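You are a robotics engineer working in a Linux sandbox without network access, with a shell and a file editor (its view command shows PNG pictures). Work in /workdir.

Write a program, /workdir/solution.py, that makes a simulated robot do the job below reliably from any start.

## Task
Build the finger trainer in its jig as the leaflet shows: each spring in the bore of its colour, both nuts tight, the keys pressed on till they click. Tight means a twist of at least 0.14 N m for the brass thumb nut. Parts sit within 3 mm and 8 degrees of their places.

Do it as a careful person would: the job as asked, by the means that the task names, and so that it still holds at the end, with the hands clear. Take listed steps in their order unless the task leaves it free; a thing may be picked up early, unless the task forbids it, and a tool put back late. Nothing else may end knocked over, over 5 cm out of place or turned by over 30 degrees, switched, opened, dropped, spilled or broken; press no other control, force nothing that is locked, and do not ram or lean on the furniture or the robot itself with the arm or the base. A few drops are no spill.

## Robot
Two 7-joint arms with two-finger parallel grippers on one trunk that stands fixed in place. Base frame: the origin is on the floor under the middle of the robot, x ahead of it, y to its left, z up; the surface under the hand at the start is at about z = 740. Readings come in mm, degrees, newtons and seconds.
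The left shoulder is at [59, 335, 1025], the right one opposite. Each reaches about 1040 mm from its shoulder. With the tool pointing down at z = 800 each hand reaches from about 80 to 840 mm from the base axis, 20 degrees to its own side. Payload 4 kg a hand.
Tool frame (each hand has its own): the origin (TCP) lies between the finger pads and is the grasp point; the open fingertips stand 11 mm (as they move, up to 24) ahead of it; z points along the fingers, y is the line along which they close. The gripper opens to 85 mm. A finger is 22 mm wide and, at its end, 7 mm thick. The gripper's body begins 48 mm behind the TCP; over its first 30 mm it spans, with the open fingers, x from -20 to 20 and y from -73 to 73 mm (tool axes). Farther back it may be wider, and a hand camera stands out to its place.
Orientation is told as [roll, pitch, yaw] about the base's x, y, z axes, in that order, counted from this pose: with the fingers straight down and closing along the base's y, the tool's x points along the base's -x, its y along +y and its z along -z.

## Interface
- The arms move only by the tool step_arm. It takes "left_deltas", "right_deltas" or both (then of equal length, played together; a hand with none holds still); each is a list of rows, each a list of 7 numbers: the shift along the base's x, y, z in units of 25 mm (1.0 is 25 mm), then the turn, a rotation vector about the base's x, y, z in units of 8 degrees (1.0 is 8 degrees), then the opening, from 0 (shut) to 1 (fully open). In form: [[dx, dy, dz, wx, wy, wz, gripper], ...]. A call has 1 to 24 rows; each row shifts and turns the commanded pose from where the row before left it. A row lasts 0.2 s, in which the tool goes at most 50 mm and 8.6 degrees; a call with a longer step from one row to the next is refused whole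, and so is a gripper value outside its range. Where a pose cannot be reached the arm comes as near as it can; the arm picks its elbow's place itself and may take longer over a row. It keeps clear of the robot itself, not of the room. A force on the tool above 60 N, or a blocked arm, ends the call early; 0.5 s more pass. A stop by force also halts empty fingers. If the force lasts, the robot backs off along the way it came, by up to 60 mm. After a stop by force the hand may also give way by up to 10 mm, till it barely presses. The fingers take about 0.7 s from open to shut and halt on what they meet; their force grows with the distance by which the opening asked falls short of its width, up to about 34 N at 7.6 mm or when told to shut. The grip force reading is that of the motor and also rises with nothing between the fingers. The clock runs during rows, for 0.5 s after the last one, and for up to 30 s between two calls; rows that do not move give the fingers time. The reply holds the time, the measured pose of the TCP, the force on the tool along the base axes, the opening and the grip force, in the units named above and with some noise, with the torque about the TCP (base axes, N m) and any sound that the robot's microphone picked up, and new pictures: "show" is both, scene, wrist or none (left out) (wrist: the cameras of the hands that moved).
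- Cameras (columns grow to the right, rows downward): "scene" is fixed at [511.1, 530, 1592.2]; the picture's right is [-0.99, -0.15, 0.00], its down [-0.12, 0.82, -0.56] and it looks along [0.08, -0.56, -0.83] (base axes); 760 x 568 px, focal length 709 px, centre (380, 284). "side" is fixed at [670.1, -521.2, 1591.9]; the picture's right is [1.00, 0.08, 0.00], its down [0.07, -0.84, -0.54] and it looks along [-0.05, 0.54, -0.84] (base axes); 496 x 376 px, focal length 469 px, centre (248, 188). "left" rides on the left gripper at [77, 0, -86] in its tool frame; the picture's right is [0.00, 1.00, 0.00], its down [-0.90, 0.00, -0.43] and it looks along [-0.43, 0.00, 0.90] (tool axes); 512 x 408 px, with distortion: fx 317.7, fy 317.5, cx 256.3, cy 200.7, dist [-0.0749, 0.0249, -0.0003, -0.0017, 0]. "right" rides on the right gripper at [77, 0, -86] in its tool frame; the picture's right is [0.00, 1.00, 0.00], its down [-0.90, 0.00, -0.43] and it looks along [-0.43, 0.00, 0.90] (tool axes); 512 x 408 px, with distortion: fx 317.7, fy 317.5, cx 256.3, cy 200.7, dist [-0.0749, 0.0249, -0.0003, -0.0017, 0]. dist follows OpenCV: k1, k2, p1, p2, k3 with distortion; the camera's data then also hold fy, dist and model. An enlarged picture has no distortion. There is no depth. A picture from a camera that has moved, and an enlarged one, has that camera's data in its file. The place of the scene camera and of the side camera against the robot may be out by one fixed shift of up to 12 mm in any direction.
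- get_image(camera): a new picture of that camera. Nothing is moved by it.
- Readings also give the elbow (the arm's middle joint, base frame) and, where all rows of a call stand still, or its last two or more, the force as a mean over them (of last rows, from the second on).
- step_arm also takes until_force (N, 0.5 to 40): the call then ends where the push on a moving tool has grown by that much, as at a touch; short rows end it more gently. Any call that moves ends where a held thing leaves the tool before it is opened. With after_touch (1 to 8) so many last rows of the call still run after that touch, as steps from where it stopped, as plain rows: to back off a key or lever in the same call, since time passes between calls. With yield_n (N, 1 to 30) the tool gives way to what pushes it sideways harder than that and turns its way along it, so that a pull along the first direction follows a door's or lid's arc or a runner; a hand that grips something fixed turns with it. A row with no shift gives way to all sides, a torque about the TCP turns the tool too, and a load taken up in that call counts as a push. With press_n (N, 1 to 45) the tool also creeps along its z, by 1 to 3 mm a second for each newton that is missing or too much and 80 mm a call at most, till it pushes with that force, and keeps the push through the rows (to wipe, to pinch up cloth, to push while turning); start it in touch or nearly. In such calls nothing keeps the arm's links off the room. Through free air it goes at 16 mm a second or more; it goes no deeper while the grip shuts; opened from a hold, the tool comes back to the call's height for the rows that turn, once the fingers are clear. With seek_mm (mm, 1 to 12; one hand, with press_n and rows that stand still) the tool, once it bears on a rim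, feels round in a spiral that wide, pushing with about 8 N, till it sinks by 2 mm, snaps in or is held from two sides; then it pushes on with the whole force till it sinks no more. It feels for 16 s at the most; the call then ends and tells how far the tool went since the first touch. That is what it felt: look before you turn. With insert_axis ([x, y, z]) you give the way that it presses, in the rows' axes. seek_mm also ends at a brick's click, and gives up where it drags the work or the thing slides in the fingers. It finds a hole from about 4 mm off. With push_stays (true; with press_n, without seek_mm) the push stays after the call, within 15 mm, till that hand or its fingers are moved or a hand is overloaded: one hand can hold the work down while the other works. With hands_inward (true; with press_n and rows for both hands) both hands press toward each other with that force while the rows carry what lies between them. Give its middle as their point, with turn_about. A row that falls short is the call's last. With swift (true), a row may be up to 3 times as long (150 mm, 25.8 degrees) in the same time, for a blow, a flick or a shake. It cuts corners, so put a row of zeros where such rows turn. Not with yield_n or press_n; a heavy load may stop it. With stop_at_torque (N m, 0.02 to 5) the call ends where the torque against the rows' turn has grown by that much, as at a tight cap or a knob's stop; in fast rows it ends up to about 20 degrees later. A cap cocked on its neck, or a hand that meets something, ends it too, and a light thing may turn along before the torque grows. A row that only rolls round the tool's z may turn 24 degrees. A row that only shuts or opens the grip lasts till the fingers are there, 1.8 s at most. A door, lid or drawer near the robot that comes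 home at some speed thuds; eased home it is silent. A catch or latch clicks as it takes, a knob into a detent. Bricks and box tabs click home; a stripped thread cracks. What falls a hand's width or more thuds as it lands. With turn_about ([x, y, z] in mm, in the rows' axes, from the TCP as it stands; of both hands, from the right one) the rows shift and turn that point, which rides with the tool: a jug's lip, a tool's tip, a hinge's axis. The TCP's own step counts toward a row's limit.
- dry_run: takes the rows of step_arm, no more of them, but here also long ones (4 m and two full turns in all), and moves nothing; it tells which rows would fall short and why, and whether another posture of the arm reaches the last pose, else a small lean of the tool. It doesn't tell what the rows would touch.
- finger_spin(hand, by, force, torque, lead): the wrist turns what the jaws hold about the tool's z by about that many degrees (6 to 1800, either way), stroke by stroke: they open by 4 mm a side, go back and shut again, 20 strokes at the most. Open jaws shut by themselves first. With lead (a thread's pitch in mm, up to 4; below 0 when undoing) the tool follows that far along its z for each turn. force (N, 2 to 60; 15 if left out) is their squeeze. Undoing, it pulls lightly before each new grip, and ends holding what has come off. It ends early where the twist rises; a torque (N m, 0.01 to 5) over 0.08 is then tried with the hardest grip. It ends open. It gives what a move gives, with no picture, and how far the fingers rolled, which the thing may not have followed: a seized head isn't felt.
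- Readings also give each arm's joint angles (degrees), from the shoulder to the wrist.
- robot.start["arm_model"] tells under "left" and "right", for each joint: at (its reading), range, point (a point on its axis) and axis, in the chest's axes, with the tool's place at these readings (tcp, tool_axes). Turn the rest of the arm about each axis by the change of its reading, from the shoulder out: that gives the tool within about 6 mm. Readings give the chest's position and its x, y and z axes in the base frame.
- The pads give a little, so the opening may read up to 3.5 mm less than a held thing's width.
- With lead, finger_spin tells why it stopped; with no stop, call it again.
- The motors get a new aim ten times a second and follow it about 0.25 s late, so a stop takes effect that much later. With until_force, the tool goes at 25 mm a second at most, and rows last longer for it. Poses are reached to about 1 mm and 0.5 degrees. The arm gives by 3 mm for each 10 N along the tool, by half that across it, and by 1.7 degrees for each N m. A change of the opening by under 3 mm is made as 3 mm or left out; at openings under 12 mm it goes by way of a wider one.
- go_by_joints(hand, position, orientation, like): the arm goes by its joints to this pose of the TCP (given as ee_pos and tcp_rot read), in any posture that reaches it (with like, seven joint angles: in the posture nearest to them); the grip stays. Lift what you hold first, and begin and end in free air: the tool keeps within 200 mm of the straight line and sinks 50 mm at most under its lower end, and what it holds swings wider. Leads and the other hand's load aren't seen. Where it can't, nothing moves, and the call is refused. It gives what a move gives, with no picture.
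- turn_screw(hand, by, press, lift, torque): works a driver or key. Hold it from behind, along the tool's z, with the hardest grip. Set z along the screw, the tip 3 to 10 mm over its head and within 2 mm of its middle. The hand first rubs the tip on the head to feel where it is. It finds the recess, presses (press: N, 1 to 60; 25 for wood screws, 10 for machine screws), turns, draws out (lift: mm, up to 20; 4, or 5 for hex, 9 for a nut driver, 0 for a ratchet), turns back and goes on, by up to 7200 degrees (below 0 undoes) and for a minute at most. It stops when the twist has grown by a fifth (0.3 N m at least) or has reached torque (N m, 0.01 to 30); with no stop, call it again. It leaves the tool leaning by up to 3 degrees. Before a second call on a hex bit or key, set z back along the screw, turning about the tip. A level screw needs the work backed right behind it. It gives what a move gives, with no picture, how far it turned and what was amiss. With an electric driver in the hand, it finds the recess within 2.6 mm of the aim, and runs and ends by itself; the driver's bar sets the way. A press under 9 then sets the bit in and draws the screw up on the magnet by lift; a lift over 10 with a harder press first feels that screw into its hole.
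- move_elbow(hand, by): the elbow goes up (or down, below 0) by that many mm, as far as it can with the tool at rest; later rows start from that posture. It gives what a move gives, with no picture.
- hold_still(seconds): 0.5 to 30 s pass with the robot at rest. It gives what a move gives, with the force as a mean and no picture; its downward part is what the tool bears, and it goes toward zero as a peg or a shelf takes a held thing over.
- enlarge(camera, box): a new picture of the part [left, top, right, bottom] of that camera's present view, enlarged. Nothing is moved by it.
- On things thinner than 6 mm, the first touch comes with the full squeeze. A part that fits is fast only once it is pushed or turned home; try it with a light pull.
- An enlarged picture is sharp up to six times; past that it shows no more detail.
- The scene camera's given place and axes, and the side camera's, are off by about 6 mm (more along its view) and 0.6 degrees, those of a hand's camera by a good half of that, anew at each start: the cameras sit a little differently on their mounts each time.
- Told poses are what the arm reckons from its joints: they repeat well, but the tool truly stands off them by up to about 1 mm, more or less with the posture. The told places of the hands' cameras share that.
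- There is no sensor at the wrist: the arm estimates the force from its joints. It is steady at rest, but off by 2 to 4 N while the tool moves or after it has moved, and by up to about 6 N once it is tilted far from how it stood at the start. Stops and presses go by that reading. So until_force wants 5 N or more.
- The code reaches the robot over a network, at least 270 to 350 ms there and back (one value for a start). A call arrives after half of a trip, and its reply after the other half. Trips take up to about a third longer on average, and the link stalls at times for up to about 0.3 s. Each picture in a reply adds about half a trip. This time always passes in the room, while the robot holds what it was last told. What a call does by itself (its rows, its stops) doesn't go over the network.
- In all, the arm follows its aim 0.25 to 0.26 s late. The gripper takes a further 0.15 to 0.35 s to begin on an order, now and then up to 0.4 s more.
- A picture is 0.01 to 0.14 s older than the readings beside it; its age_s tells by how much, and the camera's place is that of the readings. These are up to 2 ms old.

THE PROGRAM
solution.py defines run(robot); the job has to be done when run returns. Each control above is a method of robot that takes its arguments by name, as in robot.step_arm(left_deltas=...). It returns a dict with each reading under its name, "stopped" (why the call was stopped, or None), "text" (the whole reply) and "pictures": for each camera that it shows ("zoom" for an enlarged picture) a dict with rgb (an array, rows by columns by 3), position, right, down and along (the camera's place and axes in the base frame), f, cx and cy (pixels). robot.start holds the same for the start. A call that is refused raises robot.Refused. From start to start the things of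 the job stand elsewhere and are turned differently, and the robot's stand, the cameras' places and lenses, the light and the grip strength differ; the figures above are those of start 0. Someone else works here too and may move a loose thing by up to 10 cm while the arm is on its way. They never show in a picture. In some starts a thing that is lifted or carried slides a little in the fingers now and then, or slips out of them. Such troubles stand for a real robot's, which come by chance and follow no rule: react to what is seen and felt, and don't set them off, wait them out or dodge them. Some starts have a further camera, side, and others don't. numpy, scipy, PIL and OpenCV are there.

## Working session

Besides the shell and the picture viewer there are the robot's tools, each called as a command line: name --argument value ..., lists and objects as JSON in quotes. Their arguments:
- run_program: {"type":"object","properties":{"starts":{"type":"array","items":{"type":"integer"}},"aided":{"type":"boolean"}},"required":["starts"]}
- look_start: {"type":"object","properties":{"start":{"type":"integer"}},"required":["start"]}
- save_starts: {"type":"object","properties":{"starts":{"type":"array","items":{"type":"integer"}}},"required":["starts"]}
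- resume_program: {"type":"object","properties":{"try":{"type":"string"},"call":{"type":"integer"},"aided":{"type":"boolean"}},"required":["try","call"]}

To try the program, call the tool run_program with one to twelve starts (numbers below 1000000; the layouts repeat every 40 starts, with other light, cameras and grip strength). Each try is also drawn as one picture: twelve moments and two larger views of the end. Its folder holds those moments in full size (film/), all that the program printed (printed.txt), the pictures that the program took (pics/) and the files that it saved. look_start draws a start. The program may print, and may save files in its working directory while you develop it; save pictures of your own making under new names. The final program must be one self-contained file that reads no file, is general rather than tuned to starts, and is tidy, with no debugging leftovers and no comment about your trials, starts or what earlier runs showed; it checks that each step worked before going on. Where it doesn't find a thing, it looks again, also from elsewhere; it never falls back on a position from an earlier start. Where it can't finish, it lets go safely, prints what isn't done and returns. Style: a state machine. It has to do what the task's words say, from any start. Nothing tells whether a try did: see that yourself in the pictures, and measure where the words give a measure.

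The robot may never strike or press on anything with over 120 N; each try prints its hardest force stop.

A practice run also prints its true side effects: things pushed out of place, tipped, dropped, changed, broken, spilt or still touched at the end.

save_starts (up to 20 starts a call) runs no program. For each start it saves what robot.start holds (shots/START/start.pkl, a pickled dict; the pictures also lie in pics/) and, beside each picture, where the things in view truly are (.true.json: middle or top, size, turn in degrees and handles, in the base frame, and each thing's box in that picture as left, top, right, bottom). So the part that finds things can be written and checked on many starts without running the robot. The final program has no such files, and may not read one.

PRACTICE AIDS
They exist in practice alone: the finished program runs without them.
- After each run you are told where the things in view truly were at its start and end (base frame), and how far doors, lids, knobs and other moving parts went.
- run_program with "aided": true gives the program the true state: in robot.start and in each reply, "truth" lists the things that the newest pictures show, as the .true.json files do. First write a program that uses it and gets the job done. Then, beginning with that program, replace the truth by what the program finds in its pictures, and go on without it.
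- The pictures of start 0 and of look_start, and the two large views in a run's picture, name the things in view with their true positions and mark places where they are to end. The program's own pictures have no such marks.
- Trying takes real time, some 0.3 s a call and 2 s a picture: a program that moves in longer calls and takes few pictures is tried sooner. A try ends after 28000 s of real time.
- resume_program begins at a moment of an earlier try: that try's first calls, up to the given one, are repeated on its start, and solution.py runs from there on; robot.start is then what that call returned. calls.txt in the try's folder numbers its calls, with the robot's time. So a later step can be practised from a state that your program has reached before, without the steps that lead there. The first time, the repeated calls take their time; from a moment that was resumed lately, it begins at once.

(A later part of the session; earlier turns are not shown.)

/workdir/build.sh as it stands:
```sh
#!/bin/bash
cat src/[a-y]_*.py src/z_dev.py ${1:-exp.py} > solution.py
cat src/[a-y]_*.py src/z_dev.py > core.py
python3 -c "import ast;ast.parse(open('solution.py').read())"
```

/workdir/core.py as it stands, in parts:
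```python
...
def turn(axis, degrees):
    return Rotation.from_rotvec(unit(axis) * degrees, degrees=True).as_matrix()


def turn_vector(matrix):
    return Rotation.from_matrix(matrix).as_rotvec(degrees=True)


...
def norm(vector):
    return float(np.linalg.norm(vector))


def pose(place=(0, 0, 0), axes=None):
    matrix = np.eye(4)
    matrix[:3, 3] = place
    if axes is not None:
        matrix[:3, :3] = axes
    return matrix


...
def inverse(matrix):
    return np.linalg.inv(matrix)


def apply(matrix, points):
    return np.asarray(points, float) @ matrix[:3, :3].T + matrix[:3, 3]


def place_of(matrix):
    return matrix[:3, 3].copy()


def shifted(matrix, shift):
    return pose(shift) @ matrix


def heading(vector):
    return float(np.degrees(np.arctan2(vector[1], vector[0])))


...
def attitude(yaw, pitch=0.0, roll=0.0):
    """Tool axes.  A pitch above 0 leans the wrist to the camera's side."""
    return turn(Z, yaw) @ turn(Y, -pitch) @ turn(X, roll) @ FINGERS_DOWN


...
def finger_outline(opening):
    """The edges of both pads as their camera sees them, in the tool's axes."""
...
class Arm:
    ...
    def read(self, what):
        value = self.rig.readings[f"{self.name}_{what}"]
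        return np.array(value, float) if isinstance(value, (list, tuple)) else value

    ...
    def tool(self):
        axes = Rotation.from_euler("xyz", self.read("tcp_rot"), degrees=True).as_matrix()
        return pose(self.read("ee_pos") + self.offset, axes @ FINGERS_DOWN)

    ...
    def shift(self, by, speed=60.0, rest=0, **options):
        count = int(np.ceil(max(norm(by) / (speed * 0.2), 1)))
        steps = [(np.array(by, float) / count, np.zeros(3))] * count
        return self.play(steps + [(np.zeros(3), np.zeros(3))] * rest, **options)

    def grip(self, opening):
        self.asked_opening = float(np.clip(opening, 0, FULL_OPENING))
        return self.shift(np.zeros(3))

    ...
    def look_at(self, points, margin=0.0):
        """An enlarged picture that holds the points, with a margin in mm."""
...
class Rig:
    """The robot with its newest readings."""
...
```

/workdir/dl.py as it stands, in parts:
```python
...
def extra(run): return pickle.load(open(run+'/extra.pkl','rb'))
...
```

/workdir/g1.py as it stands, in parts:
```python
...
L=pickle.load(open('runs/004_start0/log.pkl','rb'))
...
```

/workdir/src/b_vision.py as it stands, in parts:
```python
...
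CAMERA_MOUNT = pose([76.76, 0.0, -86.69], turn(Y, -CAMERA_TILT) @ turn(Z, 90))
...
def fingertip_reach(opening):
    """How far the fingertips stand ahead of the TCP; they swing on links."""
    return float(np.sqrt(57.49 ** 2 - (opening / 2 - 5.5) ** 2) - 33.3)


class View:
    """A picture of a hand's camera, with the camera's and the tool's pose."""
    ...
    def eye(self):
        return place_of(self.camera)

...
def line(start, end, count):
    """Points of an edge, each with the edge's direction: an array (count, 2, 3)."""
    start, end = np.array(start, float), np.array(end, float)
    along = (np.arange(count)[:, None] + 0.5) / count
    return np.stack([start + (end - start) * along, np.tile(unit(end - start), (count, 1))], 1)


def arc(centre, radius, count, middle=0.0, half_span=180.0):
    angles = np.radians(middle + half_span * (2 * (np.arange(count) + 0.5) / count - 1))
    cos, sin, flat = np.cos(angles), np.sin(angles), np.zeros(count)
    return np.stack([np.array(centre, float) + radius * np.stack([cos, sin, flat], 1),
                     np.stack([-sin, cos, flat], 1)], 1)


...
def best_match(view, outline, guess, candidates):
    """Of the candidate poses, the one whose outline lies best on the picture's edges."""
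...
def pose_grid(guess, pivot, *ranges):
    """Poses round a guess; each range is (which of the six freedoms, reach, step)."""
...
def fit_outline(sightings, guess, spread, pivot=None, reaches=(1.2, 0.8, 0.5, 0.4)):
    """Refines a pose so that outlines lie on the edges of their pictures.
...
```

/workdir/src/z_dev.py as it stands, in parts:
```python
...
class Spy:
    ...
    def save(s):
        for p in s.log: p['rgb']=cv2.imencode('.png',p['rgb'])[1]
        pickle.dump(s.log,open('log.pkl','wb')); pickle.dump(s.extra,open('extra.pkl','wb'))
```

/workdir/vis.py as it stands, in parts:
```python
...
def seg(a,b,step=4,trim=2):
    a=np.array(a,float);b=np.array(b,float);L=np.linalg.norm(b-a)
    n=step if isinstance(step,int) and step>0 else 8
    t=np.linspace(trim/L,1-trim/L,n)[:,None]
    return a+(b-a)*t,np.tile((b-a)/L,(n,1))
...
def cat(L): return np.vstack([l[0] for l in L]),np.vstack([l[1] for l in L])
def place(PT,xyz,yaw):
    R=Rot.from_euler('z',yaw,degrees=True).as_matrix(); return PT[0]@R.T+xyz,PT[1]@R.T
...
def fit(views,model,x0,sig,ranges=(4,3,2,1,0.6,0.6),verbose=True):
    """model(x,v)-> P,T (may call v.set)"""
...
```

```bash
cd /workdir; python3 - <<'EOF'
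exec(open('g1.py').read().split("def jig")[0])
cL=np.array([-2.26,0.45,7.72,-0.02,0.38,-0.54])
V=[View(p,cL) for p in L if p['tag']=='frame']
def frame(x,v):
    X,Y,yaw,zt,tw,ti,to,tz,zt2,zp,rp,zc=x
    E=[]
    for k in(-1.5,-.5,.5,1.5):
        c=k*22; E.append(arc((c,0,zt),6.92,n=20))
        for s in(-1,1):
            E.append(seg((c-tw,s*ti,zt2),(c+tw,s*ti,zt2),4,1))
            E.append(seg((c+s*tw,-to,zt2),(c+s*tw,-to,tz),4,1))
        E+=[seg((c-tw,to,zt2),(c+tw,to,zt2),4,1),seg((c-tw,-to,zt2),(c+tw,-to,zt2),4,1),seg((c-tw,-to,tz),(c+tw,-to,tz),4,1)]
    for s in(-1,1): E+=[arc((66*s,0,zp),rp,n=16),arc((66*s,0,zc),8,n=16)]
    return place(cat(E),[X,Y,0],yaw)
x,s=fit(V,frame,[807.48,169.93,-91.36,775.2,7,8.7,12.2,763,775.4,793.2,6.5,791.7],[1]*12,ranges=(1,1,.6,.6,.4,.4)); print(x)
EOF
cat > src/d_shapes.py <<'EOF'


# ----------------------------------------------------------------------------
# The parts' shapes.  Each has its origin in the middle of its foot and z up;
# the x of the long ones points to the jig's round end.
# ----------------------------------------------------------------------------

JIG_FLOOR, JIG_DEPTH = 10.0, 14.0
FRAME_HEIGHT, POST_TOP, STUD_TOP, STUD_X = 34.0, 52.0, 70.0, 66.0
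BORES_X = (-33.0, -11.0, 11.0, 33.0)
PLATE_THICKNESS = 6.0


def rim(eye, radius, z, count, far=False, half_span=75.0, x=0.0):
    """The stretch of a level circle that faces the eye, or lies away from it."""
    return arc((x, 0, z), radius, count, heading(eye - x * X) + 180 * far, half_span)


def flanks(eye, radius, low, high, count, x=0.0):
    """The two lines at which an upright cylinder ends as seen from the eye."""
    distance = norm((eye - x * X)[:2])
    if distance < 1.5 * radius:
        return []
    spots = [x * X + turn(Z, heading(eye - x * X) + side * np.degrees(np.arccos(radius / distance))) @ X * radius
             for side in (1, -1)]
    return [line(spot + low * Z, spot + high * Z, count) for spot in spots]


def jig_outline(eye):
    z = JIG_DEPTH
    edges = [line((-78.65, -10, z), (-78.65, 10, z), 8), arc((STUD_X, 0, z), 12.65, 12, 0, 85)]
    for side in (1, -1):
        edges += [line((-84, side * 22, z), (84, side * 22, z), 20),
                  line((side * 90, -16, z), (side * 90, 16, z), 10),
                  line((-75, side * 12.65, z), (64, side * 12.65, z), 20)]
    return edges


def frame_outline(eye):
    z, near = FRAME_HEIGHT, np.sign(eye[1])
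    edges = [line((-78, -11, z), (-78, 11, z), 6)]
    for x in BORES_X:
        edges.append(arc((x, 0, z), 6.92, 16))
        for side in (1, -1):
            edges += [line((x - 6, side * 8.5, z + 0.2), (x + 6, side * 8.5, z + 0.2), 4),
                      line((x + side * 7, 9, z + 0.2), (x + side * 7, 12, z + 0.2), 1),
                      line((x + side * 7, -9, z + 0.2), (x + side * 7, -12, z + 0.2), 1)]
    for side in (1, -1):
        edges += [line((side * 42, -near * 12, z), (side * 58, -near * 12, z), 5)]
        edges += flanks(eye, 2.45, POST_TOP + 8, STUD_TOP - 2, 4, side * STUD_X)
        edges.append(rim(eye, 8.0, POST_TOP - 1.5, 8, far=True, x=side * STUD_X))
    if abs(eye[1]) > 30:
        edges.append(line((-70, near * 12, 0), (60, near * 12, 0), 20))
        for x in BORES_X:
            edges += [line((x - 6, near * 12.2, z - 12), (x + 6, near * 12.2, z - 12), 4)]
            edges += [line((x + end, near * 12.2, z - 11), (x + end, near * 12.2, z - 1), 3) for end in (7, -7)]
    return edges


def plate_outline(eye):
    z = PLATE_THICKNESS
    edges = [arc((x, 0, z), 4.78, 14) for x in BORES_X]
    for side in (1, -1):
        facing = side * eye[1] > 14
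        edges += [arc((side * STUD_X, 0, z), 3.15, 10),
                  line((-62, side * 12, 0 if facing else z), (62, side * 12, 0 if facing else z), 24),
                  arc((side * STUD_X, 0, z), 12.0, 8, 90 - side * 90, 70)]
    return edges


def spring_outline(eye):
    return [rim(eye, 6.35, 39.2, 16, far=True, half_span=100), arc((0, 0, 39.2), 4.85, 16),
            rim(eye, 6.35, 0.8, 14), *flanks(eye, 6.2, 3, 37, 8)]


def plunger_outline(eye):
    return [rim(eye, 4.0, 40.5, 12, far=True, half_span=90), *flanks(eye, 4.0, 24, 39, 6),
            rim(eye, 7.45, 12.5, 18, half_span=95)]


def nut_outline(eye):
    return [arc((0, 0, 24), 9.0, 24), arc((0, 0, 24), 2.8, 14), rim(eye, 7.0, 0.3, 8, half_span=50)]


def key_outline(eye):
    return [rim(eye, 9.5, 13.0, 18, far=True, half_span=85), rim(eye, 9.5, 0.4, 18, half_span=80),
            *flanks(eye, 9.5, 1, 12, 4)]
EOF
cat > exp_lib.py <<'EOF'
def calibrate(arm):
    S=[]
    arm.grip(85)
    for k in (1,-1): S.append(arm.look_at(apply(arm.tool,[[11,k*49,-27],[-11,k*42,11],[11,k*49,11],[-11,k*42,-20]]),9))
    arm.grip(22)
    S.append(arm.look_at(apply(arm.tool,[[11,18,-14],[11,-18,24],[11,-18,-14],[-11,11,-10]]),9))
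    S=[(v,finger_outline(v.opening)) for v in S]
    for v,_ in S: v.camera,v.tool,v.opening=CAMERA_MOUNT,np.eye(4),None
    T=np.eye(4)
    T=best_match(*S[2],T,pose_grid(T,CAMERA_MOUNT,(0,10,.5),(1,10,.5),(2,10,2.5)))
    T,q=fit_outline(S,T,[5,5,5,.5,.5,.5],CAMERA_MOUNT,reaches=(1.5,1.2,.8,.5,.4,.3))
    arm.mount=inverse(T)@CAMERA_MOUNT; print('calib',q)
def six(T): return np.r_[T[:3,3],turn_vector(T[:3,:3])]
def desc(T): return f"{T[:3,3]} yaw {heading(T[:3,0]):.2f} axis {np.degrees(T[:2,2])}"
def tr(spy,name): return [t for t in spy.truth if name in t['name']]
def show(spy,*names):
    for n in names: print('   TRUTH',n,[(t['centre'],t['yaw'],t['tilt']) for t in tr(spy,n)])
def seed(t,z): return pose([*t['centre'][:2],z],turn(Z,t['yaw']))
def pinch(point,axes,width,depth): return pose(point-axes[:,2]*(fingertip_reach(width)-depth),axes)
def box(T,l,w,h): return apply(T,[[a*l,b*w,c*h] for a in(-1,1) for b in(-1,1) for c in(0,1)])
def locate(arm,o,T,dims,bar=False,zs=.3):
    v=arm.look_at(box(T,*dims),6)
    T=best_match(v,o,T,pose_grid(T,T,(0,4,.4),(1,4,.4),*([(5,2,.5)] if bar else [])))
    T,q=fit_outline([(v,o)],T,[2,2,zs,.01,.01,2 if bar else .01]); print('located',desc(T),round(q,2))
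    arm.rig.robot.extra.setdefault('fits',[]).append((len(arm.rig.robot.log)-1,o.__name__,T,arm.mount))
    return T
def inhand(arm,o,H,dims,spread,depth=16):
    T=arm.tool@H
    v=arm.look_at(box(T,*dims),6); T=v.tool@H; piv=v.tool@pose([0,0,depth])
    T,q=fit_outline([(v,o)],T,spread,piv,reaches=(2.5,1.8,1.2,.8,.5,.4))
    H2=inverse(v.tool)@T; print('inhand',desc(T),round(q,2),'change',six(inverse(pose([0,0,depth]))@H2@inverse(H)@pose([0,0,depth])))
    arm.rig.robot.extra.setdefault('fits',[]).append((len(arm.rig.robot.log)-1,o.__name__,T,arm.mount))
    return H2
def settle(arm,goal,n=2):
    for i in range(n):
        arm.go(goal,speed=60,rest=1)
        if norm((place_of(arm.tool)-place_of(goal))[:2])<0.4: break
EOF
cat > exp.py <<'EOF'
def run(robot):
    spy=Spy(robot)
    try: go(spy)
    finally: spy.save()
def go(spy):
    rig=Rig(spy); L,R=rig.left,rig.right
    for arm in (L,R):
        arm.go(pose([480,330*arm.side,950],attitude(0))); spy.tag='fing'; calibrate(arm)
    R.grip(85); R.go(pose([545,-110,850],attitude(25,35)))
    def obs(P,m,tag='obs'):
        spy.tag=tag; R.look_at(P,m); spy.tag='own'
    spy.tag='own'
    L.go(pose([660,60,880],attitude(0,15)),rest=1)
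    J=locate(L,jig_outline,pose([700,0,750],turn(Z,-90)),(90,22,14),True,2)
    t=tr(spy,'frame')[0]; F=seed(t,J[2,3]-10)
    A=attitude(t['yaw']+90,22)
    L.asked_opening=30
    L.go(shifted(pinch(apply(F,[-20,0,46]),A,16,6),[0,0,55]),rest=1)
    F=locate(L,frame_outline,F,(78,12,70),True)
    A=attitude(heading(F[:3,0])+90,22)
    G=pinch(apply(F,[-66,0,39.5]),A,16,0)
    L.go(shifted(G,[0,0,40])); settle(L,shifted(G,[0,0,15])); L.go(G,speed=40,until_force=10)
    L.grip(0); H=inverse(L.tool)@F
    L.shift([0,0,50])
    H=inhand(L,frame_outline,H,(60,12,50),[2,1,2,4,4,4]); show(spy,'frame')
    L.go(shifted(J,[0,0,45])@inverse(H)); 
    H=inhand(L,frame_outline,H,(60,12,50),[2,1,2,4,4,4]); show(spy,'frame')
    settle(L,shifted(J,[0,0,18])@inverse(H))
    H=inhand(L,frame_outline,H,(60,12,50),[2,1,2,4,4,4]); show(spy,'frame'); obs(box(J,80,12,60),5)
    settle(L,shifted(J,[0,0,18])@inverse(H))
    L.shift([0,0,-20],speed=15,until_force=8); obs(box(J,80,12,60),5); show(spy,'frame')
    L.grip(30); L.shift([0,0,60]); obs(box(J,80,12,60),5); show(spy,'frame')
    L.go(pose([700,20,880],attitude(90,-18)),rest=1)
    F=locate(L,frame_outline,J,(78,12,70),True,2)
    A=attitude(90,-18)
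    for col,x in (('blue',33),('green',11),('red',-11),('yellow',-33)):
        S=seed(tr(spy,col)[0],J[2,3]+6); L.asked_opening=28
        G=pinch(apply(S,[0,0,27]),A,13,0)
        L.go(shifted(G,[0,0,70]),shifted(G,[0,0,30]),rest=1)
        S=locate(L,spring_outline,S,(7,7,40))
        G=pinch(apply(S,[0,0,27]),A,13,0)
        L.go(G,speed=40,until_force=10); L.grip(10); H=inverse(L.tool)@S
        L.shift([0,0,75])
        B=pose(apply(F,[x,0,34]),S[:3,:3])
        L.go(shifted(B,[0,0,45])@inverse(H)); settle(L,shifted(B,[0,0,5])@inverse(H),1)
        H=inhand(L,spring_outline,H,(7,7,40),[1,.4,1,.5,3,.01]); obs(box(B,7,7,30),12); show(spy,col)
        settle(L,shifted(B,[0,0,4])@inverse(H))
        print('err',place_of(L.tool@H)-place_of(B))
        L.shift([0,0,-24],speed=15,until_force=6); print('err',place_of(L.tool@H)-place_of(B)); obs(box(B,7,7,30),12); show(spy,col)
        L.grip(22); L.shift([0,0,50]); obs(box(B,7,7,30),12); show(spy,col)
EOF
sed -i 's|src/z_dev.py ${1|src/z_dev.py exp_lib.py ${1|; s|src/z_dev.py > core|src/z_dev.py exp_lib.py > core|' build.sh; ./build.sh
```

```text
n 1756 med 0.064 inl 0.86
[807.56 169.95 -91.34 775.15   6.96   8.55  12.31 763.14 775.4  793.96   6.48 792.44]
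```

```bash
cd /workdir && ls && cat build.sh && cat src/a_geometry.py src/b_vision.py
```

```text
build.sh
core.py
devlib.py
dl.py
exp.py
exp_lib.py
g1.py
g2.py
jigs.json
jigs.py
lm.py
mont.py
montage.py
pics
runs
shots
solution.py
src
start0
stats.py
t1.py
t2.py
view
vis.py
#!/bin/bash
cat src/[a-y]_*.py src/z_dev.py exp_lib.py ${1:-exp.py} > solution.py
cat src/[a-y]_*.py src/z_dev.py exp_lib.py > core.py
python3 -c "import ast;ast.parse(open('solution.py').read())"
import cv2
import numpy as np
from scipy.ndimage import gaussian_filter1d
from scipy.spatial.transform import Rotation

# ----------------------------------------------------------------------------
# Geometry.  Lengths are in mm, angles in degrees, poses are 4 x 4 matrices.
# ----------------------------------------------------------------------------

X, Y, Z = np.eye(3)
FINGERS_DOWN = np.diag([-1.0, 1.0, -1.0])


def turn(axis, degrees):
    return Rotation.from_rotvec(unit(axis) * degrees, degrees=True).as_matrix()


def turn_vector(matrix):
    return Rotation.from_matrix(matrix).as_rotvec(degrees=True)


def unit(vector):
    vector = np.asarray(vector, float)
    return vector / (np.linalg.norm(vector, axis=-1, keepdims=True) + 1e-12)


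def norm(vector):
    return float(np.linalg.norm(vector))


def pose(place=(0, 0, 0), axes=None):
    matrix = np.eye(4)
    matrix[:3, 3] = place
    if axes is not None:
        matrix[:3, :3] = axes
    return matrix


def small_pose(six):
    return pose(six[:3], Rotation.from_rotvec(six[3:], degrees=True).as_matrix())


def inverse(matrix):
    return np.linalg.inv(matrix)


def apply(matrix, points):
    return np.asarray(points, float) @ matrix[:3, :3].T + matrix[:3, 3]


def place_of(matrix):
    return matrix[:3, 3].copy()


def shifted(matrix, shift):
    return pose(shift) @ matrix


def heading(vector):
    return float(np.degrees(np.arctan2(vector[1], vector[0])))


def wrap(degrees):
    return (degrees + 180.0) % 360.0 - 180.0


def angle_between(a, b):
    return float(np.degrees(np.arccos(np.clip(unit(a) @ unit(b), -1, 1))))


def attitude(yaw, pitch=0.0, roll=0.0):
    """Tool axes.  A pitch above 0 leans the wrist to the camera's side."""
    return turn(Z, yaw) @ turn(Y, -pitch) @ turn(X, roll) @ FINGERS_DOWN


def attitude_angles(axes):
    yaw, pitch, roll = Rotation.from_matrix(axes @ FINGERS_DOWN).as_euler("ZYX", degrees=True)
    return np.array([yaw, -pitch, roll])


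# ----------------------------------------------------------------------------
# Pictures, and the fitting of outlines to them
# ----------------------------------------------------------------------------

CAMERA_TILT = 25.49
CAMERA_MOUNT = pose([76.76, 0.0, -86.69], turn(Y, -CAMERA_TILT) @ turn(Z, 90))
CAMERA_SIZE = np.array([512.0, 408.0])
PAD_HALF_WIDTH, PAD_LENGTH, PAD_THICKNESS, PAD_RUBBER = 11.0, 37.35, 6.66, 1.64


def fingertip_reach(opening):
    """How far the fingertips stand ahead of the TCP; they swing on links."""
    return float(np.sqrt(57.49 ** 2 - (opening / 2 - 5.5) ** 2) - 33.3)


class View:
    """A picture of a hand's camera, with the camera's and the tool's pose."""

    def __init__(self, picture, mount, opening):
        self.rgb = picture["rgb"]
        self.focal = np.array([picture["f"], picture.get("fy", picture["f"])], float)
        self.centre = np.array([picture["cx"], picture["cy"]], float) - 0.5
        self.distortion = np.array(picture.get("dist", np.zeros(5)), float)
        axes = np.stack([picture["right"], picture["down"], picture["along"]], 1)
        told = pose(picture["position"], Rotation.from_matrix(axes).as_matrix())
        self.tool = told @ inverse(CAMERA_MOUNT)
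        self.camera = self.tool @ mount
        self.opening = opening
        self.smooth = cv2.GaussianBlur(self.rgb.astype(np.float32), (0, 0), 1.0)
        self.light = cv2.GaussianBlur((self.rgb.astype(np.float32) / 255) ** 2.2, (0, 0), 1.0)

    @property
    def eye(self):
        return place_of(self.camera)

    def project(self, points):
        seen = apply(inverse(self.camera), points)
        depth = np.maximum(seen[..., 2], 1.0)
        x, y = np.clip(seen[..., 0] / depth, -2, 2), np.clip(seen[..., 1] / depth, -2, 2)
        k1, k2, p1, p2, _ = self.distortion
        r2 = x * x + y * y
        gain = 1 + k1 * r2 + k2 * r2 * r2
        bent = np.stack([x * gain + 2 * p1 * x * y + p2 * (r2 + 2 * x * x),
                         y * gain + p1 * (r2 + 2 * y * y) + 2 * p2 * x * y], -1)
        return self.centre + self.focal * bent

    def scale_at(self, point):
        """Pixels for each mm at that point."""
        return self.focal[0] / max(apply(inverse(self.camera), point)[2], 1.0)

    def shows(self, points, margin=4):
        """Which points lie in the picture and not behind the hand's own fingers."""
        pixels = self.project(points)
        size = np.array(self.rgb.shape[1::-1])
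        inside = ((pixels > margin) & (pixels < size - margin)).all(-1)
        return inside & ~self.behind_fingers(points)

    def behind_fingers(self, points):
        if self.opening is None:
            return np.zeros(np.shape(points)[:-1], bool)
        to_tool = inverse(self.tool)
        eye = apply(to_tool, self.eye)
        rays = apply(to_tool, points) - eye
        rays = np.where(np.abs(rays) < 1e-6, 1e-6, rays)
        half, tip = self.opening / 2, fingertip_reach(self.opening)
        hidden = np.zeros(rays.shape[:-1], bool)
        for low, high in (([-11.5, half + 0.6, tip - 38], [11.5, half + 8, tip + 0.3]),
                          ([-8, half + 7, tip - 38], [8, half + 19, tip - 8]),
                          ([-15, half + 1, tip - 70], [15, half + 30, tip - 38])):
            for side in (1, -1):
                a = (np.array(low) * [1, side, 1] - eye) / rays
                b = (np.array(high) * [1, side, 1] - eye) / rays
                enter, leave = np.minimum(a, b).max(-1), np.maximum(a, b).min(-1)
                hidden |= (enter < leave) & (enter < 1) & (leave > 0)
        return hidden

    def sample(self, image, pixels):
        """Values of an image of this view at pixels of any shape (..., 2)."""
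        flat = pixels.reshape(-1, 2).astype(np.float32)
        rows = -(-len(flat) // 1024)
        padded = np.zeros((rows * 1024, 2), np.float32)
        padded[:len(flat)] = flat
        values = cv2.remap(image, padded.reshape(rows, 1024, 2), None, cv2.INTER_LINEAR,
                           borderMode=cv2.BORDER_REPLICATE)
        return values.reshape(rows * 1024, -1)[:len(flat)].reshape(pixels.shape[:-1] + image.shape[2:])

    def colours(self, points):
        return self.sample(self.smooth, self.project(points))


def line(start, end, count):
    """Points of an edge, each with the edge's direction: an array (count, 2, 3)."""
    start, end = np.array(start, float), np.array(end, float)
    along = (np.arange(count)[:, None] + 0.5) / count
    return np.stack([start + (end - start) * along, np.tile(unit(end - start), (count, 1))], 1)


def arc(centre, radius, count, middle=0.0, half_span=180.0):
    angles = np.radians(middle + half_span * (2 * (np.arange(count) + 0.5) / count - 1))
    cos, sin, flat = np.cos(angles), np.sin(angles), np.zeros(count)
    return np.stack([np.array(centre, float) + radius * np.stack([cos, sin, flat], 1),
                     np.stack([-sin, cos, flat], 1)], 1)


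def edges_in_view(view, outline, where):
    """The outline's points in the part's own axes that this view can show."""
    edges = np.concatenate(outline(apply(inverse(where), view.eye)))
    return edges[view.shows(apply(where, edges[:, 0]))]


def pixel_normals(view, edges, where):
    pixels = view.project(apply(where, edges[:, 0]))
    along = unit(view.project(apply(where, edges[:, 0] + 0.1 * edges[:, 1])) - pixels)
    return pixels, np.stack([along[:, 1], -along[:, 0]], 1)


def nearest_edges(view, pixels, normals, reach):
    """For each pixel, the strongest edge within reach along its normal."""
    reach = max(3, int(reach))
    steps = np.arange(-reach - 3, reach + 4)
    along = np.stack([-normals[:, 1], normals[:, 0]], 1)
    grid = (pixels[:, None, None] + normals[:, None, None] * steps[None, :, None, None]
            + along[:, None, None] * np.arange(-2, 3)[None, None, :, None])
    profile = view.sample(view.light, grid).mean(2)
    slope = np.linalg.norm(gaussian_filter1d(profile, 1.0, axis=1, order=1), axis=2)
    contrast = 116 * slope / (gaussian_filter1d(profile.mean(2), 2.0, axis=1) + 0.004) ** 0.55
    merit = np.sqrt(contrast) * np.exp(-0.5 * (steps / reach) ** 2)
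    merit[:, 1:-1] *= (slope[:, 1:-1] >= slope[:, 2:]) & (slope[:, 1:-1] >= slope[:, :-2])
    merit[:, :3] = merit[:, -3:] = 0
    rows, best = np.arange(len(pixels)), merit.argmax(1).clip(1, len(steps) - 2)
    before, peak, after = (slope[rows, best + k] for k in (-1, 0, 1))
    offset = steps[best] + np.clip(0.5 * (before - after) / (before - 2 * peak + after - 1e-12), -1, 1)
    return pixels + normals * offset[:, None], (merit[rows, best] > 0) & (contrast[rows, best] > 1.0)


def best_match(view, outline, guess, candidates):
    """Of the candidate poses, the one whose outline lies best on the picture's edges."""
    edges = edges_in_view(view, outline, guess)
    if len(edges) < 8:
        return guess
    blur = max(1.0, 0.35 * view.scale_at(place_of(guess)))
    tone = cv2.GaussianBlur(view.smooth, (0, 0), blur)
    slopes = [cv2.Sobel(tone, cv2.CV_32F, *order) * blur / 8 for order in ((1, 0), (0, 1))]
    _, normals = pixel_normals(view, edges, guess)
    points = np.einsum("cij,nj->cni", candidates[:, :3, :3], edges[:, 0]) + candidates[:, None, :3, 3]
    pixels = view.project(points)
    gx, gy = (view.sample(slope, pixels) for slope in slopes)
    across = np.linalg.norm(gx * normals[:, :1] + gy * normals[:, 1:], axis=-1)
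    along = np.linalg.norm(gx * normals[:, 1:] - gy * normals[:, :1], axis=-1)
    merit = np.maximum(across - along, 0) / (across + 6.0)
    return candidates[merit.mean(1).argmax()]


def pose_grid(guess, pivot, *ranges):
    """Poses round a guess; each range is (which of the six freedoms, reach, step)."""
    axes = [np.arange(-round(reach / step), round(reach / step) + 1) * step for _, reach, step in ranges]
    mesh = np.stack(np.meshgrid(*axes, indexing="ij"), -1).reshape(-1, len(ranges))
    six = np.zeros((len(mesh), 6))
    six[:, [freedom for freedom, _, _ in ranges]] = mesh
    moves = np.tile(np.eye(4), (len(mesh), 1, 1))
    moves[:, :3, 3] = six[:, :3]
    moves[:, :3, :3] = Rotation.from_rotvec(six[:, 3:], degrees=True).as_matrix()
    return pivot @ moves @ inverse(pivot) @ guess


def fit_outline(sightings, guess, spread, pivot=None, reaches=(1.2, 0.8, 0.5, 0.4)):
    """Refines a pose so that outlines lie on the edges of their pictures.

    sightings are pairs of a view and an outline.  spread tells how far the pose
    may be off, as three shifts and three turns in the pivot's axes.  Returns
    the pose and the share of the outline that found its edge.
    """
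    pivot = guess if pivot is None else pivot
    stiffness = 1 / np.maximum(np.asarray(spread, float), 1e-3) ** 2
    six = np.zeros(6)

    def moved(by):
        return pivot @ small_pose(by) @ inverse(pivot) @ guess

    for reach in reaches:
        pairs, total = [], 0
        for view, outline in sightings:
            edges = edges_in_view(view, outline, moved(six))
            if len(edges) == 0:
                continue
            scale = view.scale_at(apply(moved(six), edges[:, 0].mean(0)))
            pixels, normals = pixel_normals(view, edges, moved(six))
            found, good = nearest_edges(view, pixels, normals, reach * scale)
            pairs.append((view, edges[good, 0], found[good], normals[good] / scale))
            total += len(edges)
        if sum(len(points) for _, points, _, _ in pairs) < 8:
            return guess, 0.0

        def misses(by):
            where = moved(by)
            return np.concatenate([((view.project(apply(where, points)) - found) * normals).sum(1)
                                   for view, points, found, normals in pairs])

        for width in (reach / 2, reach / 3, reach / 3):
            miss = misses(six)
            slope = np.stack([(misses(six + 1e-3 * step) - miss) / 1e-3 for step in np.eye(6)], 1)
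            weight = 1 / (1 + (miss / width) ** 2) ** 2 / 0.2 ** 2
            six = six - np.linalg.solve(slope.T @ (slope * weight[:, None]) + np.diag(stiffness),
                                        slope.T @ (weight * miss) + stiffness * six)
    return moved(six), float((np.abs(misses(six)) < 0.25).sum() / total)
```

```bash
cd /workdir && cat src/c_arm.py src/d_shapes.py src/z_dev.py
```

```text
# ----------------------------------------------------------------------------
# An arm with its gripper and its camera
# ----------------------------------------------------------------------------

FULL_OPENING = 85.0
WRIST_TO_TCP = 309.5
EASY_REACH = 718.0


def finger_outline(opening):
    """The edges of both pads as their camera sees them, in the tool's axes."""
    half, tip, x = opening / 2, fingertip_reach(opening), PAD_HALF_WIDTH
    root, corner = tip - PAD_LENGTH, tip - 3.5
    edges = []
    for side in (1, -1):
        face, rubber, back = (side * (half + depth) for depth in (0.05, PAD_RUBBER, PAD_THICKNESS))
        edges += [line((x, back, tip - 5), (x, back, root + 2), 14),
                  line((x, rubber, tip - 5), (x, rubber, root + 2), 10),
                  line((-x, face, tip - 6), (-x, face, root + 2), 14),
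                  line((-5, face, tip), (5, face, tip), 6),
                  line((x, rubber, corner), (x, back - side, corner), 7),
                  line((x, rubber + side, root), (x, back - side, root), 5)]
    return lambda eye: edges


class Arm:
    def __init__(self, rig, name):
        self.rig, self.name = rig, name
        self.side = 1 if name == "left" else -1
        self.mount = CAMERA_MOUNT
        self.lens = rig.robot.start["pictures"][name]
        self.asked_opening = min(FULL_OPENING, self.read("grip_width"))
        self.offset = place_of(View(self.lens, self.mount, None).tool) - self.read("ee_pos")
        model = rig.robot.start["arm_model"][name]
        self.shoulder = np.array(model["point"][1]) + rig.robot.start["chest position"]
        self.yaw = 0.0
        self.yaw = self.angles()[0]

    # Readings

    def read(self, what):
        value = self.rig.readings[f"{self.name}_{what}"]
        return np.array(value, float) if isinstance(value, (list, tuple)) else value

    @property
    def tool(self):
        axes = Rotation.from_euler("xyz", self.read("tcp_rot"), degrees=True).as_matrix()
        return pose(self.read("ee_pos") + self.offset, axes @ FINGERS_DOWN)

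    @property
    def opening(self):
        return self.read("grip_width")

    def angles(self):
        """Yaw, pitch and roll; the yaw is counted on past half a turn."""
        angles = attitude_angles(self.tool[:3, :3])
        angles[0] = self.yaw + wrap(angles[0] - self.yaw)
        return angles

    def stretch(self, tool):
        """Distance from the shoulder to the wrist at that pose of the tool."""
        return norm(apply(tool, [0, 0, -WRIST_TO_TCP]) - self.shoulder)

    def usable_yaw(self, yaw):
        """The same heading within the turn that this wrist has."""
        middle = 135.0 * self.side
        return middle + wrap(yaw - middle)

    # Motion

    def play(self, steps, **options):
        """Plays steps (shift, turn vector); tells why it was stopped, or None."""
        rows = [[*map(float, np.r_[shift / 25.0, rotation / 8.0]), self.asked_opening / FULL_OPENING]
                for shift, rotation in steps]
        for first in range(0, len(rows), 24):
            stopped = self.rig.call("step_arm", **{f"{self.name}_deltas": rows[first:first + 24]}, **options)
            self.yaw = self.angles()[0]
            if stopped:
                return stopped
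        return None

    def steps_to(self, poses, speed):
        steps, here, start = [], self.tool, self.angles()
        for goal in poses:
            end = attitude_angles(goal[:3, :3])
            end[0] = self.usable_yaw(end[0])
            count = int(np.ceil(max(norm(place_of(goal) - place_of(here)) / (speed * 0.2),
                                    np.abs(end - start).sum() / 8.0, 1)))
            origin = place_of(here)
            for share in np.arange(1, count + 1) / count:
                then = pose(origin + share * (place_of(goal) - origin), attitude(*(start + share * (end - start))))
                steps.append((place_of(then) - place_of(here), turn_vector(then[:3, :3] @ here[:3, :3].T)))
                here = then
            start = end
        return steps

    def go(self, *poses, speed=150.0, rest=0, **options):
        """Goes in straight lines through the poses, at a speed in mm a second."""
        return self.play(self.steps_to(poses, speed) + [(np.zeros(3), np.zeros(3))] * rest, **options)

    def shift(self, by, speed=60.0, rest=0, **options):
        count = int(np.ceil(max(norm(by) / (speed * 0.2), 1)))
        steps = [(np.array(by, float) / count, np.zeros(3))] * count
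        return self.play(steps + [(np.zeros(3), np.zeros(3))] * rest, **options)

    def grip(self, opening):
        self.asked_opening = float(np.clip(opening, 0, FULL_OPENING))
        return self.shift(np.zeros(3))

    # Camera

    def view(self, picture):
        return View(picture, self.mount, self.opening)

    def look(self):
        return self.view(self.rig.robot.get_image(camera=self.name)["pictures"][self.name])

    def look_at(self, points, margin=0.0):
        """An enlarged picture that holds the points, with a margin in mm."""
        seen = apply(inverse(self.tool @ self.mount), np.reshape(points, (-1, 3)))
        depth = np.maximum(seen[:, 2:], 20.0)
        pixels = self.lens["f"] * seen[:, :2] / depth + [self.lens["cx"], self.lens["cy"]]
        rim = self.lens["f"] * margin / depth
        low, high = (pixels - rim).min(0), (pixels + rim).max(0)
        half = np.clip(((high - low) / CAMERA_SIZE).max(), 1 / 6, 0.98) * CAMERA_SIZE / 2
        middle = np.clip((low + high) / 2, half, CAMERA_SIZE - half)
        box = [int(round(edge)) for edge in np.r_[middle - half, middle + half]]
        return self.view(self.rig.robot.enlarge(camera=self.name, box=box)["pictures"]["zoom"])


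class Rig:
    """The robot with its newest readings."""

    def __init__(self, robot):
        self.robot = robot
        self.readings = robot.start
        self.left, self.right = Arm(self, "left"), Arm(self, "right")

    def call(self, control, **arguments):
        self.readings = getattr(self.robot, control)(**arguments)
        return self.readings["stopped"]


# ----------------------------------------------------------------------------
# The parts' shapes.  Each has its origin in the middle of its foot and z up;
# the x of the long ones points to the jig's round end.
# ----------------------------------------------------------------------------

JIG_FLOOR, JIG_DEPTH = 10.0, 14.0
FRAME_HEIGHT, POST_TOP, STUD_TOP, STUD_X = 34.0, 52.0, 70.0, 66.0
BORES_X = (-33.0, -11.0, 11.0, 33.0)
PLATE_THICKNESS = 6.0


def rim(eye, radius, z, count, far=False, half_span=75.0, x=0.0):
    """The stretch of a level circle that faces the eye, or lies away from it."""
    return arc((x, 0, z), radius, count, heading(eye - x * X) + 180 * far, half_span)


def flanks(eye, radius, low, high, count, x=0.0):
    """The two lines at which an upright cylinder ends as seen from the eye."""
    distance = norm((eye - x * X)[:2])
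    if distance < 1.5 * radius:
        return []
    spots = [x * X + turn(Z, heading(eye - x * X) + side * np.degrees(np.arccos(radius / distance))) @ X * radius
             for side in (1, -1)]
    return [line(spot + low * Z, spot + high * Z, count) for spot in spots]


def jig_outline(eye):
    z = JIG_DEPTH
    edges = [line((-78.65, -10, z), (-78.65, 10, z), 8), arc((STUD_X, 0, z), 12.65, 12, 0, 85)]
    for side in (1, -1):
        edges += [line((-84, side * 22, z), (84, side * 22, z), 20),
                  line((side * 90, -16, z), (side * 90, 16, z), 10),
                  line((-75, side * 12.65, z), (64, side * 12.65, z), 20)]
    return edges


def frame_outline(eye):
    z, near = FRAME_HEIGHT, np.sign(eye[1])
    edges = [line((-78, -11, z), (-78, 11, z), 6)]
    for x in BORES_X:
        edges.append(arc((x, 0, z), 6.92, 16))
        for side in (1, -1):
            edges += [line((x - 6, side * 8.5, z + 0.2), (x + 6, side * 8.5, z + 0.2), 4),
                      line((x + side * 7, 9, z + 0.2), (x + side * 7, 12, z + 0.2), 1),
                      line((x + side * 7, -9, z + 0.2), (x + side * 7, -12, z + 0.2), 1)]
    for side in (1, -1):
        edges += [line((side * 42, -near * 12, z), (side * 58, -near * 12, z), 5)]
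        edges += flanks(eye, 2.45, POST_TOP + 8, STUD_TOP - 2, 4, side * STUD_X)
        edges.append(rim(eye, 8.0, POST_TOP - 1.5, 8, far=True, x=side * STUD_X))
    if abs(eye[1]) > 30:
        edges.append(line((-70, near * 12, 0), (60, near * 12, 0), 20))
        for x in BORES_X:
            edges += [line((x - 6, near * 12.2, z - 12), (x + 6, near * 12.2, z - 12), 4)]
            edges += [line((x + end, near * 12.2, z - 11), (x + end, near * 12.2, z - 1), 3) for end in (7, -7)]
    return edges


def plate_outline(eye):
    z = PLATE_THICKNESS
    edges = [arc((x, 0, z), 4.78, 14) for x in BORES_X]
    for side in (1, -1):
        facing = side * eye[1] > 14
        edges += [arc((side * STUD_X, 0, z), 3.15, 10),
                  line((-62, side * 12, 0 if facing else z), (62, side * 12, 0 if facing else z), 24),
                  arc((side * STUD_X, 0, z), 12.0, 8, 90 - side * 90, 70)]
    return edges


def spring_outline(eye):
    return [rim(eye, 6.35, 39.2, 16, far=True, half_span=100), arc((0, 0, 39.2), 4.85, 16),
            rim(eye, 6.35, 0.8, 14), *flanks(eye, 6.2, 3, 37, 8)]


def plunger_outline(eye):
    return [rim(eye, 4.0, 40.5, 12, far=True, half_span=90), *flanks(eye, 4.0, 24, 39, 6),
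            rim(eye, 7.45, 12.5, 18, half_span=95)]


def nut_outline(eye):
    return [arc((0, 0, 24), 9.0, 24), arc((0, 0, 24), 2.8, 14), rim(eye, 7.0, 0.3, 8, half_span=50)]


def key_outline(eye):
    return [rim(eye, 9.5, 13.0, 18, far=True, half_span=85), rim(eye, 9.5, 0.4, 18, half_span=80),
            *flanks(eye, 9.5, 1, 12, 4)]


# ---- development harness
import pickle, time
np.set_printoptions(precision=2, suppress=True, linewidth=200)
KNOWN=('time','_ee_pos','_tcp_rot','_contact_force','_ft_torque','_grip_width','_grip_force','_joint angles','_elbow','chest','allow a turn','mean force')
class Spy:
    def __init__(s,robot,verbose=True):
        s.r=robot; s.start=robot.start; s.Refused=robot.Refused; s.log=[]; s.last=robot.start; s.tag=''; s.n=0; s.verbose=verbose; s.truth=robot.start.get('truth'); s.extra={}
    def __getattr__(s,name):
        f=getattr(s.r,name)
        def call(**kw):
            r=f(**kw); s.n+=1
            if r.get('truth'): s.truth=r['truth']
            if 'time' in r:
                s.last=r
                h=kw.get('hand') or ('left' if 'left_deltas' in kw else 'right')
                extra=[l for l in r['text'].split('\n') if not any(k in l.split(':')[0] for k in KNOWN)]
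                o={k:v for k,v in kw.items() if 'deltas' not in k and k!='hand'}
                rows=kw.get(h+'_deltas'); d=''
                if rows: d=f"{len(rows)}x {(np.sum(rows,0)[:3]*25).round(1)}"
                if s.verbose: print(f"  #{s.n} {r['time']:.1f} {h[0]} {name if name!='step_arm' else ''} {d} {o or ''} -> {r[h+'_ee_pos']} {r[h+'_tcp_rot']} F{r[h+'_contact_force']} w{r[h+'_grip_width']} g{r[h+'_grip_force']}",r['stopped'] or '',' | '.join(extra))
            for c,p in (r.get('pictures') or {}).items():
                p=dict(p); p['cam']=kw.get('camera',c); p['tag']=s.tag; p['call']=s.n; p['truth']=r.get('truth')
                p['state']={k:v for k,v in s.last.items() if k not in('pictures','text','arm_model','truth')}
                s.log.append(p)
            return r
        return call
    def save(s):
        for p in s.log: p['rgb']=cv2.imencode('.png',p['rgb'])[1]
        pickle.dump(s.log,open('log.pkl','wb')); pickle.dump(s.extra,open('extra.pkl','wb'))
```

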